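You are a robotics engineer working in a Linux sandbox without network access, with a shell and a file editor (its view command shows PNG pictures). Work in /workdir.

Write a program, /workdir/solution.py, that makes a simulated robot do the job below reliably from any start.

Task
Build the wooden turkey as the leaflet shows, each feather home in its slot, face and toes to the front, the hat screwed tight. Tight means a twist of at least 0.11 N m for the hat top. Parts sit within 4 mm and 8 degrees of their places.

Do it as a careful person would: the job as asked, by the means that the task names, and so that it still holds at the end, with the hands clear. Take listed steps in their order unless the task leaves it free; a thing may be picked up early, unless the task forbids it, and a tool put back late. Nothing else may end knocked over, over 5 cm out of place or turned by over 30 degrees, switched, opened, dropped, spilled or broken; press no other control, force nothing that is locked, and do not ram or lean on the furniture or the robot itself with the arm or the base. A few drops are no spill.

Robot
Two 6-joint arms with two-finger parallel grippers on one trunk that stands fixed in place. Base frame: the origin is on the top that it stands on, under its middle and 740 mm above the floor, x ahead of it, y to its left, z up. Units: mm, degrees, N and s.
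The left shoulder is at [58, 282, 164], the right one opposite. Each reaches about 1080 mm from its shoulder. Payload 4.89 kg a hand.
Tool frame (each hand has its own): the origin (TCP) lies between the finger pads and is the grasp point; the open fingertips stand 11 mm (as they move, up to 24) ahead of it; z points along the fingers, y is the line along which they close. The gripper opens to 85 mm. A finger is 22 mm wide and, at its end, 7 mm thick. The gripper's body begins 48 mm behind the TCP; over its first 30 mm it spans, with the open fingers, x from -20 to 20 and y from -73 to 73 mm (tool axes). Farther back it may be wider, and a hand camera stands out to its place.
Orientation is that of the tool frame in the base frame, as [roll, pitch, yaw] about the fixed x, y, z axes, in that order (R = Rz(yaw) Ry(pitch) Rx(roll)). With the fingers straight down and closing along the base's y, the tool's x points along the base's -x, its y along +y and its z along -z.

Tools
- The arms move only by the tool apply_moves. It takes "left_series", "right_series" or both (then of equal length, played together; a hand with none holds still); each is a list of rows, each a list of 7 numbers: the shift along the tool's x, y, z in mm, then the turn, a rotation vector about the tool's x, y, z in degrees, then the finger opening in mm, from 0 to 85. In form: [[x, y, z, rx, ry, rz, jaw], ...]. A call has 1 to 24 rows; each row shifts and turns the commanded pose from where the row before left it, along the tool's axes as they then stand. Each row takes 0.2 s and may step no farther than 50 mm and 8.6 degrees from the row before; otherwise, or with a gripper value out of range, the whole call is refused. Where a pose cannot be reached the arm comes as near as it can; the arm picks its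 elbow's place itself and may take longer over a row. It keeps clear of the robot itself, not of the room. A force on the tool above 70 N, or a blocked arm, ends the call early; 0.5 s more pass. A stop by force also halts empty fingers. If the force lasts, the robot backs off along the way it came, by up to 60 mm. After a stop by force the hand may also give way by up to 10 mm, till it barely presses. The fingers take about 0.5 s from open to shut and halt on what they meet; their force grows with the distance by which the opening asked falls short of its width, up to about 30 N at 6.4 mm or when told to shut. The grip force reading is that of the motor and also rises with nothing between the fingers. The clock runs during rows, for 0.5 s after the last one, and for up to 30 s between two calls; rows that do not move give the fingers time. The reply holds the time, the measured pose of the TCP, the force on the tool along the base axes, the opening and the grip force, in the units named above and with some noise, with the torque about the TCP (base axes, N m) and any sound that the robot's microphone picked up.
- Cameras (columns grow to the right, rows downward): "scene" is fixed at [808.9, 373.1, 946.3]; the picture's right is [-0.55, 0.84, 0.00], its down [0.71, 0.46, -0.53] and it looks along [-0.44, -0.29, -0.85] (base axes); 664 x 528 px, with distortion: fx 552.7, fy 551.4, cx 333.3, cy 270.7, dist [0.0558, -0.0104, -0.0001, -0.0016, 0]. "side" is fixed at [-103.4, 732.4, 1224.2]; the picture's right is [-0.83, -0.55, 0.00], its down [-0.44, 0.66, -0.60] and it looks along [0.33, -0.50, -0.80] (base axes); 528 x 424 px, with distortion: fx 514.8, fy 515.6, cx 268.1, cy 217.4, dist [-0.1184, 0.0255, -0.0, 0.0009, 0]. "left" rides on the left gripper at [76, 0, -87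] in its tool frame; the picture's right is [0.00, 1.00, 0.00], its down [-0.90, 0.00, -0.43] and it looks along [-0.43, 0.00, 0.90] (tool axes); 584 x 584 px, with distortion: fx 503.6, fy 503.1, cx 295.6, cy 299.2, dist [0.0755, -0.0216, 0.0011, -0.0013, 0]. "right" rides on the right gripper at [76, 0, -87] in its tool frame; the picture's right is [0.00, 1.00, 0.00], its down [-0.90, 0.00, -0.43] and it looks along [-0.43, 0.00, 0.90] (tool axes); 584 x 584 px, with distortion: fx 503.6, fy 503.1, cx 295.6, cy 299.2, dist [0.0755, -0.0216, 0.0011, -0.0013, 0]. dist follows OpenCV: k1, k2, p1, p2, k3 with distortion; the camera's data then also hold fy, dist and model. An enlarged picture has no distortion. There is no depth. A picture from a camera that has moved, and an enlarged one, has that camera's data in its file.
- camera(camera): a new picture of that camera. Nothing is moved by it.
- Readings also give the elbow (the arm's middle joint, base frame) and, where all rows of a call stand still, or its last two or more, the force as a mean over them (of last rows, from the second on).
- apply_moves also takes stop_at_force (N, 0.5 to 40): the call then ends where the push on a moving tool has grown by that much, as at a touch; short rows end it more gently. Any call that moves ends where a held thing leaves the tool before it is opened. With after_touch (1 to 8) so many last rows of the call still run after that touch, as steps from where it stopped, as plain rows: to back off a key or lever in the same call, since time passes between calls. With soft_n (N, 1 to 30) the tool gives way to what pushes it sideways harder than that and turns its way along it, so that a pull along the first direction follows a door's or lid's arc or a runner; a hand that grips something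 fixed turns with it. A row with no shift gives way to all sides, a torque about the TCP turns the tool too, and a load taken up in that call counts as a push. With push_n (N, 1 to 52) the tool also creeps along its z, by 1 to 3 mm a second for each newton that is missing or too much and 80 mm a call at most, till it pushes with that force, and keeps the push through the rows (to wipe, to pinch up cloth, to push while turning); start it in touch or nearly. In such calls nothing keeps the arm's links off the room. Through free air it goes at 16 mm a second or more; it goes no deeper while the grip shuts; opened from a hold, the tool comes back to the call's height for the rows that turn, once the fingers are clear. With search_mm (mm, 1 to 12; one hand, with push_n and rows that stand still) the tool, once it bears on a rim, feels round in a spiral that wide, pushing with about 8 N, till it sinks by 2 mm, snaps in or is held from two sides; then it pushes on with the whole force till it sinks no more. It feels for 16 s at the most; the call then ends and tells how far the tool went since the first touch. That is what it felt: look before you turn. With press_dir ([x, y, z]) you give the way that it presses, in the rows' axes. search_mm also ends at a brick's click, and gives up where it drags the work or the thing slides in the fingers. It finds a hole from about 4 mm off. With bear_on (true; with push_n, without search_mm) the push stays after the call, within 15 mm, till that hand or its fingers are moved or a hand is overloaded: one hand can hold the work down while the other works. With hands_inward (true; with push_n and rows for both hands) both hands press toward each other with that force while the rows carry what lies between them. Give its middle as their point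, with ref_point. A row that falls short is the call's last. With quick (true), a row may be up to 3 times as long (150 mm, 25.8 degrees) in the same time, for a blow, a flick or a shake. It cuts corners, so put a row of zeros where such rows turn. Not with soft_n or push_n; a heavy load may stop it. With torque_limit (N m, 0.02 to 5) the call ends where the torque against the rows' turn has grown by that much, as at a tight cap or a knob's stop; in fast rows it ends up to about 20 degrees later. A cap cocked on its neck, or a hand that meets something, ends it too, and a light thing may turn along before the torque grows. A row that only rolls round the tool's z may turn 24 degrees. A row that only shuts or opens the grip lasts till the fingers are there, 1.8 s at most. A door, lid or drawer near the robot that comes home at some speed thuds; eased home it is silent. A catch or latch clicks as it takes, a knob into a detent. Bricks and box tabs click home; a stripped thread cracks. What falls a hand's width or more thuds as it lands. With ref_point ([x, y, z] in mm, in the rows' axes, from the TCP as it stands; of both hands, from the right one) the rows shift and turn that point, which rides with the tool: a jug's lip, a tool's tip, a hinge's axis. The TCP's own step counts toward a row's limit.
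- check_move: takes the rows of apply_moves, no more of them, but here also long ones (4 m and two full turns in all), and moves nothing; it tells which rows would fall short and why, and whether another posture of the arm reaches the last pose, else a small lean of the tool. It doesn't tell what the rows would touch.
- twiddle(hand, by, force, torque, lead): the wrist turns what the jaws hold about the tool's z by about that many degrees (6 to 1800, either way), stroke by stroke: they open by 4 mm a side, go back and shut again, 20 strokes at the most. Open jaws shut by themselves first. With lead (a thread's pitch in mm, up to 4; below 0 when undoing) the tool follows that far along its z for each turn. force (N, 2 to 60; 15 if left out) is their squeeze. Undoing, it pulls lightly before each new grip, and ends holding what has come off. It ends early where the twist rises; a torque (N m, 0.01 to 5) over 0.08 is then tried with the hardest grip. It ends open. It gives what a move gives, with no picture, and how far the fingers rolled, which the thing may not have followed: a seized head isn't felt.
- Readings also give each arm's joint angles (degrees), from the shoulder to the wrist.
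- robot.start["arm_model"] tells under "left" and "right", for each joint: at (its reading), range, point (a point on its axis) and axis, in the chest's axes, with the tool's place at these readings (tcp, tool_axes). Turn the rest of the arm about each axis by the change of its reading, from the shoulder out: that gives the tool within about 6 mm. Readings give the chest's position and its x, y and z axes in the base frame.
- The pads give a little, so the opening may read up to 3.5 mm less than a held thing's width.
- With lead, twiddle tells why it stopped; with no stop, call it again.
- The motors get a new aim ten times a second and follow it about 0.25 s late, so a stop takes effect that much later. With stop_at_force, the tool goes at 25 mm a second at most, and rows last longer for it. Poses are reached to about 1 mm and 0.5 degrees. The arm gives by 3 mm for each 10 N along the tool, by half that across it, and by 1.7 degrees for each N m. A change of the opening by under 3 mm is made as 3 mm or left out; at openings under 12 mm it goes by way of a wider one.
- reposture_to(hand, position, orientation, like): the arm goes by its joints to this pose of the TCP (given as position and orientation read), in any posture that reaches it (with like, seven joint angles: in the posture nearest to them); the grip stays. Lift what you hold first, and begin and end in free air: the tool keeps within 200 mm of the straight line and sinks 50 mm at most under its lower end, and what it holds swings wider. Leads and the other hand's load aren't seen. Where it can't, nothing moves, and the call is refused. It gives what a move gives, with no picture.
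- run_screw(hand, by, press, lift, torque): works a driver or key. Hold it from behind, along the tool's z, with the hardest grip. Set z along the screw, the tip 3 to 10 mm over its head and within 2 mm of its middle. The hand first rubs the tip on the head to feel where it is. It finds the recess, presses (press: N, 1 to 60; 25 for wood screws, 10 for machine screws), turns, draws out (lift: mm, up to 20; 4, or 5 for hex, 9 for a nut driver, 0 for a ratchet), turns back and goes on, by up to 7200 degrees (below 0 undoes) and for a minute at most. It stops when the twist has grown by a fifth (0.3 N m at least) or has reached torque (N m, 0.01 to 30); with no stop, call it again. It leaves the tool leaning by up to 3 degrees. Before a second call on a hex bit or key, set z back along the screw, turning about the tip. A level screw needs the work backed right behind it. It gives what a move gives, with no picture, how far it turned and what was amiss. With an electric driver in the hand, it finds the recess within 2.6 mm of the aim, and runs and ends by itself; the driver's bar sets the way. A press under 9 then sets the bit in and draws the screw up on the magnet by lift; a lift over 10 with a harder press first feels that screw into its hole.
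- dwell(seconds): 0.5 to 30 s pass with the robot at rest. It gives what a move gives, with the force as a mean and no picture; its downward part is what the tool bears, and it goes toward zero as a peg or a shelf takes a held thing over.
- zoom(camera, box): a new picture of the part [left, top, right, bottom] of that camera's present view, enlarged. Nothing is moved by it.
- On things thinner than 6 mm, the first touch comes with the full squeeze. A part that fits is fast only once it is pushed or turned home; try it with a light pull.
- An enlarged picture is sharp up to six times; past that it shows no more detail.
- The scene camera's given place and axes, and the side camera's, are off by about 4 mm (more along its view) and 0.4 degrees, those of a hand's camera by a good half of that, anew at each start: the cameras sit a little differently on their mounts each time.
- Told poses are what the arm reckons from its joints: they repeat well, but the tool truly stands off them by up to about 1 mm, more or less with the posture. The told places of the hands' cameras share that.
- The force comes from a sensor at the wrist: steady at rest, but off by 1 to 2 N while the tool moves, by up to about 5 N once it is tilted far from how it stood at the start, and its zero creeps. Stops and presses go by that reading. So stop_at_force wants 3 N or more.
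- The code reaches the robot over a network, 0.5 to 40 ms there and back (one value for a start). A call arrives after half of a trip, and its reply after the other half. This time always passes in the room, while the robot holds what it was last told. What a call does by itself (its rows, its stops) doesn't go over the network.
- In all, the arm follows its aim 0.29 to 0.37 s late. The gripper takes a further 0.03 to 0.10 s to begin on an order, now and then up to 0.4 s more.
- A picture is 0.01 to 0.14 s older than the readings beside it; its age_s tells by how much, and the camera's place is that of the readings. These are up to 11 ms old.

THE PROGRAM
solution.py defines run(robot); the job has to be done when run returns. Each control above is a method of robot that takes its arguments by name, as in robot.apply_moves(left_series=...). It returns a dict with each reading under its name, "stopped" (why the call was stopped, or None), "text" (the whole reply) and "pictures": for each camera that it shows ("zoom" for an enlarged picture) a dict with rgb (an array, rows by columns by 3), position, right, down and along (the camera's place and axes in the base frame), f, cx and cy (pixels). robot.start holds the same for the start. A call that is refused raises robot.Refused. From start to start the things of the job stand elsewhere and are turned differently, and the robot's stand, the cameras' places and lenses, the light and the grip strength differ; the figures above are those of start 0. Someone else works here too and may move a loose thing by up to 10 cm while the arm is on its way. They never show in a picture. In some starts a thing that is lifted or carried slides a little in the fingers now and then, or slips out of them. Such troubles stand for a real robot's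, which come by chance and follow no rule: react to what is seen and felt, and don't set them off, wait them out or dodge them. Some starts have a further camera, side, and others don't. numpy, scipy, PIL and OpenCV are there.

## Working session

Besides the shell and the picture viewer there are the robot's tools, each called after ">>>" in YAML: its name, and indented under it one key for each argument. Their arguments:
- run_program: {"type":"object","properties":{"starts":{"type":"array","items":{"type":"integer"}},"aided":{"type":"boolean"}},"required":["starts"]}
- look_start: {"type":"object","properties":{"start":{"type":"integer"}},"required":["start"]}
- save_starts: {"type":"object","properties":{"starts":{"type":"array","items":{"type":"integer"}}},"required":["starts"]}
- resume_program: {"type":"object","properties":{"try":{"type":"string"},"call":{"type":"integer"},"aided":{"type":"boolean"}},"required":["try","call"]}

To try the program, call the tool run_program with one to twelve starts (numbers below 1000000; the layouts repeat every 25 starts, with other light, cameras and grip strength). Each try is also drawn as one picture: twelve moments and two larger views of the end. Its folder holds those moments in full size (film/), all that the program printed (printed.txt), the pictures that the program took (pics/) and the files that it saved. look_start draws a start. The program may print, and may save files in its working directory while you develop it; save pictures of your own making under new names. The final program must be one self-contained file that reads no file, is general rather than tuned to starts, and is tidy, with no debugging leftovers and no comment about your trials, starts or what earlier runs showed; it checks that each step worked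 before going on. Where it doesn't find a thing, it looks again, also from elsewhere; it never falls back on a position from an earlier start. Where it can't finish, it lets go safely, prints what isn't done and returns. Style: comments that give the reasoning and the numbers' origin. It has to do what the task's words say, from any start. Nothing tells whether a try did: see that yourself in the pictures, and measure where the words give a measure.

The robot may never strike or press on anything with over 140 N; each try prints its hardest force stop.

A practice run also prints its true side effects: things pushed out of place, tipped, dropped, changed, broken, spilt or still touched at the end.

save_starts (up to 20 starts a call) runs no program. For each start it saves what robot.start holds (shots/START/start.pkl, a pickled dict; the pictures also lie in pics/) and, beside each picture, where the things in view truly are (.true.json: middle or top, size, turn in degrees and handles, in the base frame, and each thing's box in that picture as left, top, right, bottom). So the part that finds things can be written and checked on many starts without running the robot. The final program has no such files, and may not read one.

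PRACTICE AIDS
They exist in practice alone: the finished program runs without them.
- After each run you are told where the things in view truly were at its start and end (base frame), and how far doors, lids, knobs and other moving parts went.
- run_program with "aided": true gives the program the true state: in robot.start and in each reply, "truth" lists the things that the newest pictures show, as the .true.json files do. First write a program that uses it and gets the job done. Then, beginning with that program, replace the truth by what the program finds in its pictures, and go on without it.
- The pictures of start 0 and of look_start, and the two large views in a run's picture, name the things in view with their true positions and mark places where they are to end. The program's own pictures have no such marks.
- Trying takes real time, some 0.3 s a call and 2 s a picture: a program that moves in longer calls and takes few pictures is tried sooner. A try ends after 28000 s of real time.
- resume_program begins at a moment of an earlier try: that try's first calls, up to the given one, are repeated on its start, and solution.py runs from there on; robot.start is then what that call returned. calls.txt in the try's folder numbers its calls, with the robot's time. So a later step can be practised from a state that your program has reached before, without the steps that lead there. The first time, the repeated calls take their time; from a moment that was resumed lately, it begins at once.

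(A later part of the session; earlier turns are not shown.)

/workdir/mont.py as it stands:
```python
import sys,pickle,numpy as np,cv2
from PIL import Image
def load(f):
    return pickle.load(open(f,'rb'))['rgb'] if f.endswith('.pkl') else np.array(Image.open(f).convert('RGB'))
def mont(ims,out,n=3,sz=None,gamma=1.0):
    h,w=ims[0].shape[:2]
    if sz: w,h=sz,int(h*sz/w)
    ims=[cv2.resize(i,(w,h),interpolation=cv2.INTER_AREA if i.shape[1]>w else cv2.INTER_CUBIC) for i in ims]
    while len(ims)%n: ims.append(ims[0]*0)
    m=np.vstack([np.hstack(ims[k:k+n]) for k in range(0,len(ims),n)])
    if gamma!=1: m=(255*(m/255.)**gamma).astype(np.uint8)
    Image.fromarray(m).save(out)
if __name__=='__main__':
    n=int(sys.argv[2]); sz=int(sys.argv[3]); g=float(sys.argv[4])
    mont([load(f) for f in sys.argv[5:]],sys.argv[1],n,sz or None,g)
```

```bash
mkdir -p /workdir/src; cd /workdir/src; cat > a_head.py <<'EOF'
"""Builds the wooden turkey."""
import math
from dataclasses import dataclass, field

import cv2
import numpy as np
from scipy.ndimage import map_coordinates
from scipy.spatial import ConvexHull
from scipy.spatial.transform import Rotation


# ---------------------------------------------------------------- poses
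# A pose is a 4 x 4 matrix; lengths are in mm and angles in degrees.

X, Y, Z = np.eye(3)


def shift(x=0.0, y=0.0, z=0.0):
    pose = np.eye(4)
    pose[:3, 3] = x, y, z
    return pose


def turn(x=0.0, y=0.0, z=0.0):
    """The turn by a rotation vector."""
    pose = np.eye(4)
    pose[:3, :3] = cv2.Rodrigues(np.radians([float(x), float(y), float(z)]))[0]
    return pose


def inv(pose):
    out = np.eye(4)
    out[:3, :3] = pose[:3, :3].T
    out[:3, 3] = -pose[:3, :3].T @ pose[:3, 3]
    return out


def apply(pose, points):
    return np.asarray(points, float) @ pose[:3, :3].T + pose[:3, 3]


def step_between(a, b):
    """Shift and rotation vector that lead from pose a to pose b, in a's axes."""
    rel = inv(a) @ b
    return np.r_[rel[:3, 3], Rotation.from_matrix(rel[:3, :3]).as_rotvec(degrees=True)]


def stepped(step):
    return shift(*step[:3]) @ turn(*step[3:])


def gap(a, b):
    """Distance and angle between two poses."""
    step = step_between(a, b)
    return np.linalg.norm(step[:3]), np.linalg.norm(step[3:])


def on_table(x, y, yaw=0.0, z=0.0):
    return shift(x, y, z) @ turn(z=yaw)


def yaw_of(pose):
    return math.degrees(math.atan2(pose[1, 0], pose[0, 0]))


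def unit(v):
    v = np.asarray(v, float)
    return v / np.maximum(np.linalg.norm(v, axis=-1, keepdims=True), 1e-9)


DOWN = turn(y=180)  # the tool with its fingers straight down
EOF
cat > b_kin.py <<'EOF'


# ---------------------------------------------------------------- arms
# The link lengths are read off robot.start["arm_model"]. The right arm is the left one's
# mirror image. Joint vectors leave out the third joint, which is locked.

HANDS = ("left", "right")
MIRROR = np.diag([1.0, -1.0, 1.0, 1.0])
BASE = np.array([60.0, 420.0, 164.0])
UPPER_ARM, FOREARM, WRIST_LINK, TOOL_LENGTH = 425.0, 392.0, 100.0, 242.0
SHOULDER_OUT, ELBOW_IN, WRIST_OUT = 138.0, 131.0, 127.0
# The joints' ranges less a margin; the elbow and the wrist also stay off their
# stretched postures, where small steps of the tool need large ones of the joints.
JOINT_LOW = np.array([-165.0, -90.0, 14.0, -62.0, 14.0, -171.0])
JOINT_HIGH = np.array([165.0, 108.0, 160.0, 268.0, 166.0, 171.0])
CAMERA_AT = np.array([76.0, 0.0, -87.0])  # the hand camera in the tool frame
CAMERA_LEAN = 25.5  # its view leans toward the fingers by this angle


def other(hand):
    return HANDS[hand == "left"]


def turns_about(axis, angles):
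    return Rotation.from_rotvec(np.outer(angles, axis), degrees=True).as_matrix()


def forward(hand, joints):
    """For n joint vectors: the 8 points from base to TCP (n, 8, 3) and the tool's poses."""
    q = np.atleast_2d(joints)
    column = turns_about(Z, -q[:, 0])
    upper = column @ turns_about(Y, q[:, 1])
    fore = upper @ turns_about(Y, q[:, 2])
    wrist = fore @ turns_about(Y, -q[:, 3])
    tool = wrist @ turns_about(X, q[:, 4] - 90) @ turns_about(Z, q[:, 5]) @ DOWN[:3, :3]
    side = column[:, :, 1]
    links = [np.tile(BASE, (len(q), 1)), -SHOULDER_OUT * side, UPPER_ARM * upper[:, :, 2],
             ELBOW_IN * side, FOREARM * fore[:, :, 2], -WRIST_OUT * side,
             WRIST_LINK * wrist[:, :, 0], TOOL_LENGTH * tool[:, :, 2]]
    points = np.cumsum(np.stack(links, 1), 1)
    poses = np.tile(np.eye(4), (len(q), 1, 1))
    poses[:, :3, :3], poses[:, :3, 3] = tool, points[:, -1]
    if hand == "right":
        return points * [1, -1, 1], MIRROR @ poses @ MIRROR
    return points, poses


def inverse(hand, pose):
    """The joints for a tool pose, with elbow and wrist as at the start; None if out of reach."""
    if hand == "right":
        pose = MIRROR @ pose @ MIRROR
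    wrist = pose[:3, 3] - TOOL_LENGTH * pose[:3, 2] - BASE
    offset = SHOULDER_OUT - ELBOW_IN + WRIST_OUT
    ahead = wrist[0] ** 2 + wrist[1] ** 2 - offset ** 2
    if ahead < 60 ** 2:
        return None
    ahead = math.sqrt(ahead)
    heading = math.atan2(wrist[1], wrist[0]) + math.atan2(offset, ahead)
    rest = turn(z=-math.degrees(heading)) @ pose @ DOWN
    pitch = math.atan2(rest[0, 2], rest[2, 2])
    x, z = ahead - WRIST_LINK * math.cos(pitch), wrist[2] + WRIST_LINK * math.sin(pitch)
    bend = (x * x + z * z - UPPER_ARM ** 2 - FOREARM ** 2) / (2 * UPPER_ARM * FOREARM)
    if abs(bend) > 1:
        return None
    elbow = math.acos(bend)
    shoulder = math.atan2(x, z) - math.atan2(FOREARM * math.sin(elbow), UPPER_ARM + FOREARM * bend)
    q = np.degrees([-heading, shoulder, elbow, shoulder + elbow - pitch,
                    math.acos(np.clip(rest[1, 2], -1, 1)), math.atan2(rest[1, 0], rest[1, 1])])
    return q if np.all(q >= JOINT_LOW) and np.all(q <= JOINT_HIGH) else None


def aimed_at(target, distance, heading, lean):
    """The tool pose whose camera sees target from that distance.

    The view leans from straight down by lean, toward the direction heading."""
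    pose = turn(z=heading) @ turn(y=CAMERA_LEAN - lean) @ DOWN
    along = pose[:3, :3] @ turn(y=-CAMERA_LEAN)[:3, 2]
    pose[:3, 3] = np.asarray(target) - distance * along - pose[:3, :3] @ CAMERA_AT
    return pose


def looking(eye, target, heading):
    """The tool pose with the camera at eye, aimed at target, the picture's foot toward heading."""
    along = unit(np.subtract(target, eye))
    right = unit(np.cross(turn(z=heading)[:3, 0], along))
    pose = np.eye(4)
    pose[:3, :3] = np.c_[np.cross(right, along), right, along]
    pose = pose @ turn(y=CAMERA_LEAN)
    pose[:3, 3] = eye - pose[:3, :3] @ CAMERA_AT
    return pose
EOF
cd ..; cat > t2.py <<'EOF'
exec(open('src/a_head.py').read()); exec(open('src/b_kin.py').read())
np.set_printoptions(suppress=True,precision=1)
q=np.array([20,5,90,80,70,30.])
for h in HANDS:
    P,T=forward(h,q); print(inverse(h,T[0]))
print(aimed_at([300,0,0],500,0,0)); print(looking([300,0,500],[300,0,0],0))
for eye,tg,hd in [((420,330,620),(250,560,0),0),((330,300,620),(520,480,0),0),((380,180,640),(230,250,0),0),((260,130,600),(480,170,0),0),((200,120,600),(60,190,0),-60)]:
    T=looking(eye,tg,hd); print(T[:3,3],inverse('left',T))
EOF
python3 t2.py
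```

```text
[20.  5. 90. 80. 70. 30.]
[20.  5. 90. 80. 70. 30.]
[[ -0.9   0.   -0.4 331.1]
 [  0.    1.    0.    0. ]
 [  0.4   0.   -0.9 388.8]
 [  0.    0.    0.    1. ]]
[[ -0.9   0.   -0.4 331.1]
 [  0.    1.    0.    0. ]
 [  0.4   0.   -0.9 388.8]
 [  0.    0.    0.    1. ]]
[422.5 370.2 511.7] [ -2.2  11.6  52.5  22.8 106.9  11.7]
[391.3 327.3 526. ] [  3.9  -8.4  69.5  50.6 105.3   6.6]
[385.1 192.5 525.3] [13.1 14.3 45.  20.4 86.7 14.1]
[327.5 136.2 506.4] [27.2 -7.6 71.4 57.3 90.9 27.4]
[189.3 105.7 485.9] [ 46.1   3.4  64.2  29.3  92.2 -16. ]
```

```bash
cd /workdir; cat > drv.py <<'EOF'

import pickle
class D:
    def __init__(s,robot):
        s.r=robot; s.last=robot.start; s.jaw={h:(85. if s.last[h+'_grip_width']>80 else 0.) for h in HANDS}
        s.aim={h:s.pose(h) for h in HANDS}; s.n=0
    def pose(s,h):
        T=shift(*s.last[h+'_position']); T[:3,:3]=Rotation.from_euler('xyz',s.last[h+'_orientation'],degrees=True).as_matrix(); return T
    def rows(s,h,T,lin,n=None,step=48):
        if lin:
            d,a=gap(s.aim[h],T); n=n or max(1,math.ceil(max(d/step,a/8.3))); st=step_between(s.aim[h],T)
            ps=[s.aim[h]@stepped(st*i/n) for i in range(n+1)]
        else:
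            q0,q1=inverse(h,s.aim[h]),inverse(h,T); assert q1 is not None,T
            for k in ([n] if n else range(1,200)):
                ps=forward(h,np.linspace(q0,q1,k+1))[1]
                if all(gap(a,b)[0]<48 and gap(a,b)[1]<8.3 for a,b in zip(ps,ps[1:])): break
        return [[float(v) for v in step_between(a,b)]+[s.jaw[h]] for a,b in zip(ps,ps[1:])]
    def go(s,h,T,jaw=None,lin=False,step=48,rest=1,**kw):
        if jaw is not None: s.jaw[h]=float(jaw)
        rows=s.rows(h,T,lin,step=step)+[[0]*6+[s.jaw[h]]]*rest
        s.aim[h]=T
        while rows:
            s.last=s.r.apply_moves(**{h+'_series':rows[:24]},**kw); rows=rows[24:]
            if s.last['stopped']: print('STOPPED',s.last['stopped']); s.aim[h]=s.pose(h); break
        if kw: s.aim[h]=s.pose(h)
        s.say(h)
    def say(s,h,tag=''):
        print(tag,h,s.last['time'],s.last[h+'_position'],s.last[h+'_orientation'],'F',s.last[h+'_contact_force'],'T',s.last[h+'_torque'],'w',s.last[h+'_grip_width'],s.last.get('sound',''))
    def both(s,TL,TR):
        Ts={'left':TL,'right':TR}
        n=max(len(s.rows(h,Ts[h],False)) for h in HANDS)
        rows={h:s.rows(h,Ts[h],False,n)+[[0]*6+[s.jaw[h]]] for h in HANDS}; s.aim=Ts
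        for k in range(0,n+1,24):
            s.last=s.r.apply_moves(left_series=rows['left'][k:k+24],right_series=rows['right'][k:k+24])
            if s.last['stopped']: print('STOPPED',s.last['stopped'])
    def grip(s,h,w):
        s.jaw[h]=float(w); s.last=s.r.apply_moves(**{h+'_series':[[0]*6+[float(w)]]}); s.say(h,'grip')
    def snap(s,cam,name,at=None,half=30):
        if at is None: r=s.r.camera(camera=cam); p=dict(r['pictures'][cam])
        else:
            v=apply(inv(s.pose(cam)@shift(*CAMERA_AT)@turn(y=-CAMERA_LEAN)),at)
            u=295.6+503.6*v[1]/v[2]; w=299.2-503.6*v[0]/v[2]; k=max(48,503.6*half/v[2])
            u=min(max(u,k),584-k); w=min(max(w,k),584-k)
            r=s.r.zoom(camera=cam,box=[int(u-k),int(w-k),int(u+k),int(w+k)]); p=dict(r['pictures']['zoom'])
        p['rgb']=np.array(p['rgb']); p['cam']=cam
        p['reading']={k:v for k,v in s.last.items() if k not in('pictures','text')}
        p['tool']={h:s.pose(h) for h in HANDS}; p['truth']=r.get('truth')
        pickle.dump(p,open(name+'.pkl','wb')); return p
def mir(T): return MIRROR@T@MIRROR
EOF
cat src/a_head.py src/b_kin.py drv.py > solution.py; cat >> solution.py <<'EOF'
def run(robot):
    d=D(robot)
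    up={}
    for h in HANDS:
        T=d.aim[h].copy(); T[2,3]=450; up[h]=T
    d.both(up['left'],up['right'])
    V=[looking(*a) for a in [((420,330,620),(250,560,0),0),((330,300,620),(520,480,0),0),((400,250,640),(230,280,0),0),((260,130,600),(480,170,0),0),((200,120,600),(60,190,0),-60)]]
    for k in range(3):
        d.both(V[k],mir(V[k]))
        for h in HANDS: d.snap(h,f'{h}{k}')
    for h,f in (('left',lambda T:T),('right',mir)):
        for k in (3,4):
            d.go(h,f(V[k])); d.snap(h,f'{h}{k}')
        if h=='left': d.go(h,f(V[1]))
EOF
```

```text
(no output)
```

>>> run_program:
  starts: [0,7]

```text
start 0: the program ran to its end; ended at 19 s after 19 calls; force stops 0; side effects: none; picture: runs/008_start0/film.png
truly, at the start (base frame, mm): turkey stand middle [245.0, 82.0, 81.0], turned -91.0 degrees; red feather middle [308.0, 331.0, 75.0], turned -107.0 degrees; orange feather middle [356.0, 492.0, 75.0], turned -107.0 degrees; yellow feather middle [393.0, 393.0, 75.0], turned -107.0 degrees; green feather middle [324.0, 385.0, 75.0], turned -107.0 degrees; yellow feather middle [377.0, 340.0, 75.0], turned -107.0 degrees; orange feather middle [340.0, 439.0, 75.0], turned -107.0 degrees; red feather middle [410.0, 447.0, 75.0], turned -107.0 degrees; purple feather middle [377.0, -163.0, 51.0], turned -62.0 degrees; cream feather middle [309.0, -172.0, 51.0], turned -62.0 degrees; blue feather middle [354.0, -121.0, 51.0], turned -62.0 degrees; blue feather middle [286.0, -130.0, 51.0], turned -62.0 degrees; cream feather middle [399.0, -206.0, 51.0], turned -62.0 degrees; purple feather middle [331.0, -214.0, 51.0], turned -62.0 degrees; orange feet middle [152.0, 276.0, 5.0], turned -6.0 degrees; turkey body middle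 [36.0, -280.0, 28.0], turned -138.0 degrees
truly, at the end (base frame, mm): turkey stand middle [245.0, 82.0, 81.0], turned -91.0 degrees; red feather middle [308.0, 331.0, 75.0], turned -107.0 degrees; orange feather middle [356.0, 492.0, 75.0], turned -107.0 degrees; yellow feather middle [393.0, 393.0, 75.0], turned -107.0 degrees; green feather middle [324.0, 385.0, 75.0], turned -107.0 degrees; yellow feather middle [377.0, 340.0, 75.0], turned -107.0 degrees; orange feather middle [340.0, 439.0, 75.0], turned -107.0 degrees; red feather middle [410.0, 447.0, 75.0], turned -107.0 degrees; purple feather middle [377.0, -163.0, 51.0], turned -62.0 degrees; cream feather middle [309.0, -172.0, 51.0], turned -62.0 degrees; blue feather middle [354.0, -121.0, 51.0], turned -62.0 degrees; blue feather middle [286.0, -130.0, 51.0], turned -62.0 degrees; cream feather middle [399.0, -206.0, 51.0], turned -62.0 degrees; purple feather middle [331.0, -214.0, 51.0], turned -62.0 degrees; orange feet middle [152.0, 276.0, 5.0], turned -6.0 degrees; turkey body middle [36.0, -280.0, 28.0], turned -138.0 degrees
 left 9.2 [327.1, 136.5, 506.5] [176.1, -5.4, -179.6] F [-0.6, 0.0, 0.0] T [0.0, -0.08, -0.01] w 85.1 
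 left 11.9 [188.8, 106.0, 485.8] [-169.5, -37.1, 113.5] F [-2.0, -1.9, 0.8] T [0.16, -0.28, -0.26] w 85.1 
 left 14.6 [391.0, 327.7, 526.1] [163.6, -8.7, -177.8] F [-1.4, -1.3, 0.4] T [0.16, -0.19, -0.1] w 85.1 
 right 16.4 [327.3, -136.9, 506.8] [-176.0, -5.5, 179.4] F [0.3, 0.2, -0.6] T [-0.04, 0.06, 0.02] w 85.1 
 right 19.1 [189.1, -106.1, 486.6] [169.8, -37.2, -113.8] F [1.9, 1.5, -0.9] T [-0.2, 0.3, -0.02] w 85.1

start 7: the program ran to its end; ended at 21 s after 19 calls; force stops 0; side effects: none; picture: runs/008_start7/film.png
truly, at the start (base frame, mm): turkey stand middle [383.0, 145.0, 81.0], turned -95.0 degrees; red feather middle [286.0, 352.0, 75.0], turned -58.0 degrees; orange feather middle [197.0, 495.0, 75.0], turned -58.0 degrees; yellow feather middle [296.0, 457.0, 75.0], turned -58.0 degrees; green feather middle [256.0, 399.0, 75.0], turned -58.0 degrees; yellow feather middle [325.0, 409.0, 75.0], turned -58.0 degrees; orange feather middle [227.0, 447.0, 75.0], turned -58.0 degrees; red feather middle [266.0, 505.0, 75.0], turned -58.0 degrees; purple feather middle [241.0, -106.0, 51.0], turned -103.0 degrees; cream feather middle [184.0, -69.0, 51.0], turned -103.0 degrees; blue feather middle [252.0, -59.0, 51.0], turned -103.0 degrees; blue feather middle [195.0, -22.0, 51.0], turned -103.0 degrees; cream feather middle [230.0, -153.0, 51.0], turned -103.0 degrees; purple feather middle [173.0, -115.0, 51.0], turned -103.0 degrees; orange feet middle [174.0, 97.0, 5.0], turned 91.0 degrees; turkey body middle [300.0, -230.0, 28.0], turned 171.0 degrees
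truly, at the end (base frame, mm): turkey stand middle [383.0, 145.0, 81.0], turned -95.0 degrees; red feather middle [286.0, 352.0, 75.0], turned -58.0 degrees; orange feather middle [197.0, 495.0, 75.0], turned -58.0 degrees; yellow feather middle [296.0, 457.0, 75.0], turned -58.0 degrees; green feather middle [256.0, 399.0, 75.0], turned -58.0 degrees; yellow feather middle [325.0, 409.0, 75.0], turned -58.0 degrees; orange feather middle [227.0, 447.0, 75.0], turned -58.0 degrees; red feather middle [266.0, 505.0, 75.0], turned -58.0 degrees; purple feather middle [241.0, -106.0, 51.0], turned -103.0 degrees; cream feather middle [184.0, -69.0, 51.0], turned -103.0 degrees; blue feather middle [252.0, -59.0, 51.0], turned -103.0 degrees; blue feather middle [195.0, -22.0, 51.0], turned -103.0 degrees; cream feather middle [230.0, -153.0, 51.0], turned -103.0 degrees; purple feather middle [173.0, -115.0, 51.0], turned -103.0 degrees; orange feet middle [174.0, 97.0, 5.0], turned 91.0 degrees; turkey body middle [300.0, -230.0, 28.0], turned 171.0 degrees
 left 10.8 [327.3, 136.4, 506.4] [176.1, -5.3, -179.8] F [0.3, 0.2, 0.5] T [-0.03, 0.04, 0.03] w 85.3 
 left 13.6 [189.2, 105.4, 485.5] [-169.7, -37.2, 113.7] F [1.4, -0.5, 1.0] T [-0.02, 0.11, 0.15] w 85.3 
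 left 16.3 [391.1, 327.4, 525.5] [163.6, -8.8, -177.5] F [0.6, -0.3, 1.0] T [-0.02, 0.05, 0.05] w 85.3 
 right 18.2 [326.4, -136.5, 506.6] [-176.1, -5.4, 179.6] F [0.3, 0.0, -0.5] T [0.01, 0.05, 0.0] w 85.3 
 right 20.9 [189.2, -106.4, 486.1] [169.9, -37.2, -114.0] F [-0.7, 0.6, -1.1] T [-0.11, -0.04, 0.08] w 85.3
```

```bash
cd /workdir; R=runs/008_start0; python3 mont.py v/a.png 5 400 0.8 $R/left?.pkl $R/right?.pkl  runs/008_start7/left?.pkl runs/008_start7/right?.pkl
```

```text
(no output)
```

View /workdir/v/a.png

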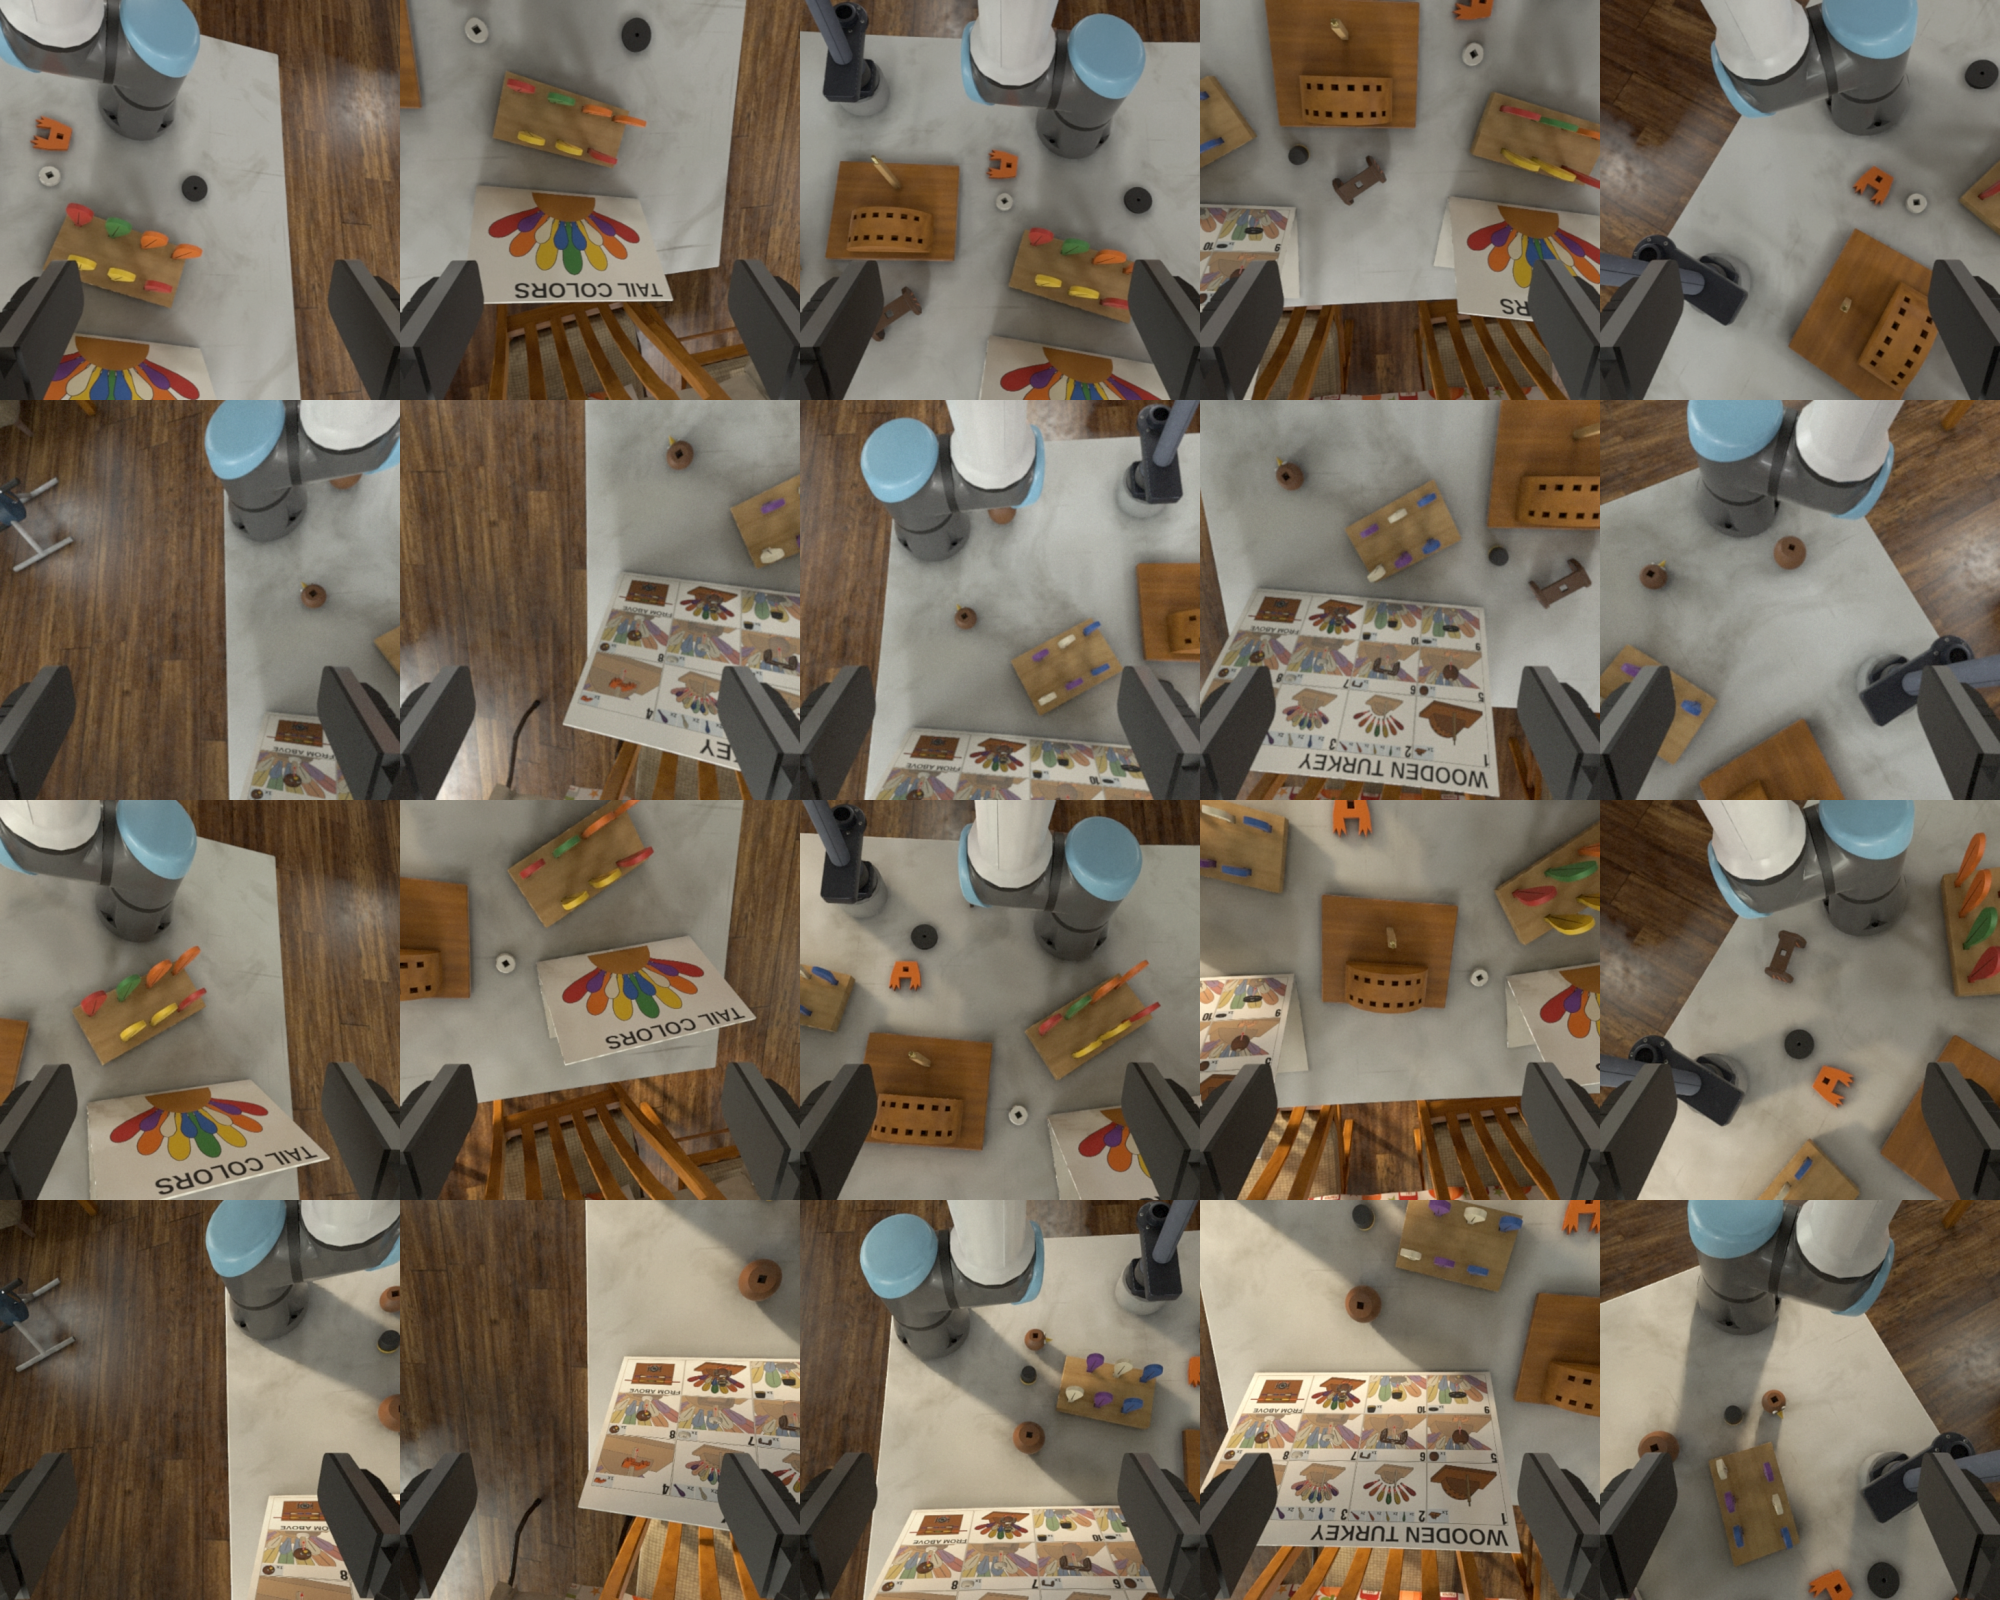

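```bash
cd /workdir; sed -i "s/        s.say(h)$/        if not getattr(s,'quiet',0): s.say(h)/; s/    d=D(robot)/    d=D(robot); d.quiet=1/" solution.py drv.py; grep -n quiet solution.py
```

```text
188:        if not getattr(s,'quiet',0): s.say(h)
213:    d=D(robot); d.quiet=1
```

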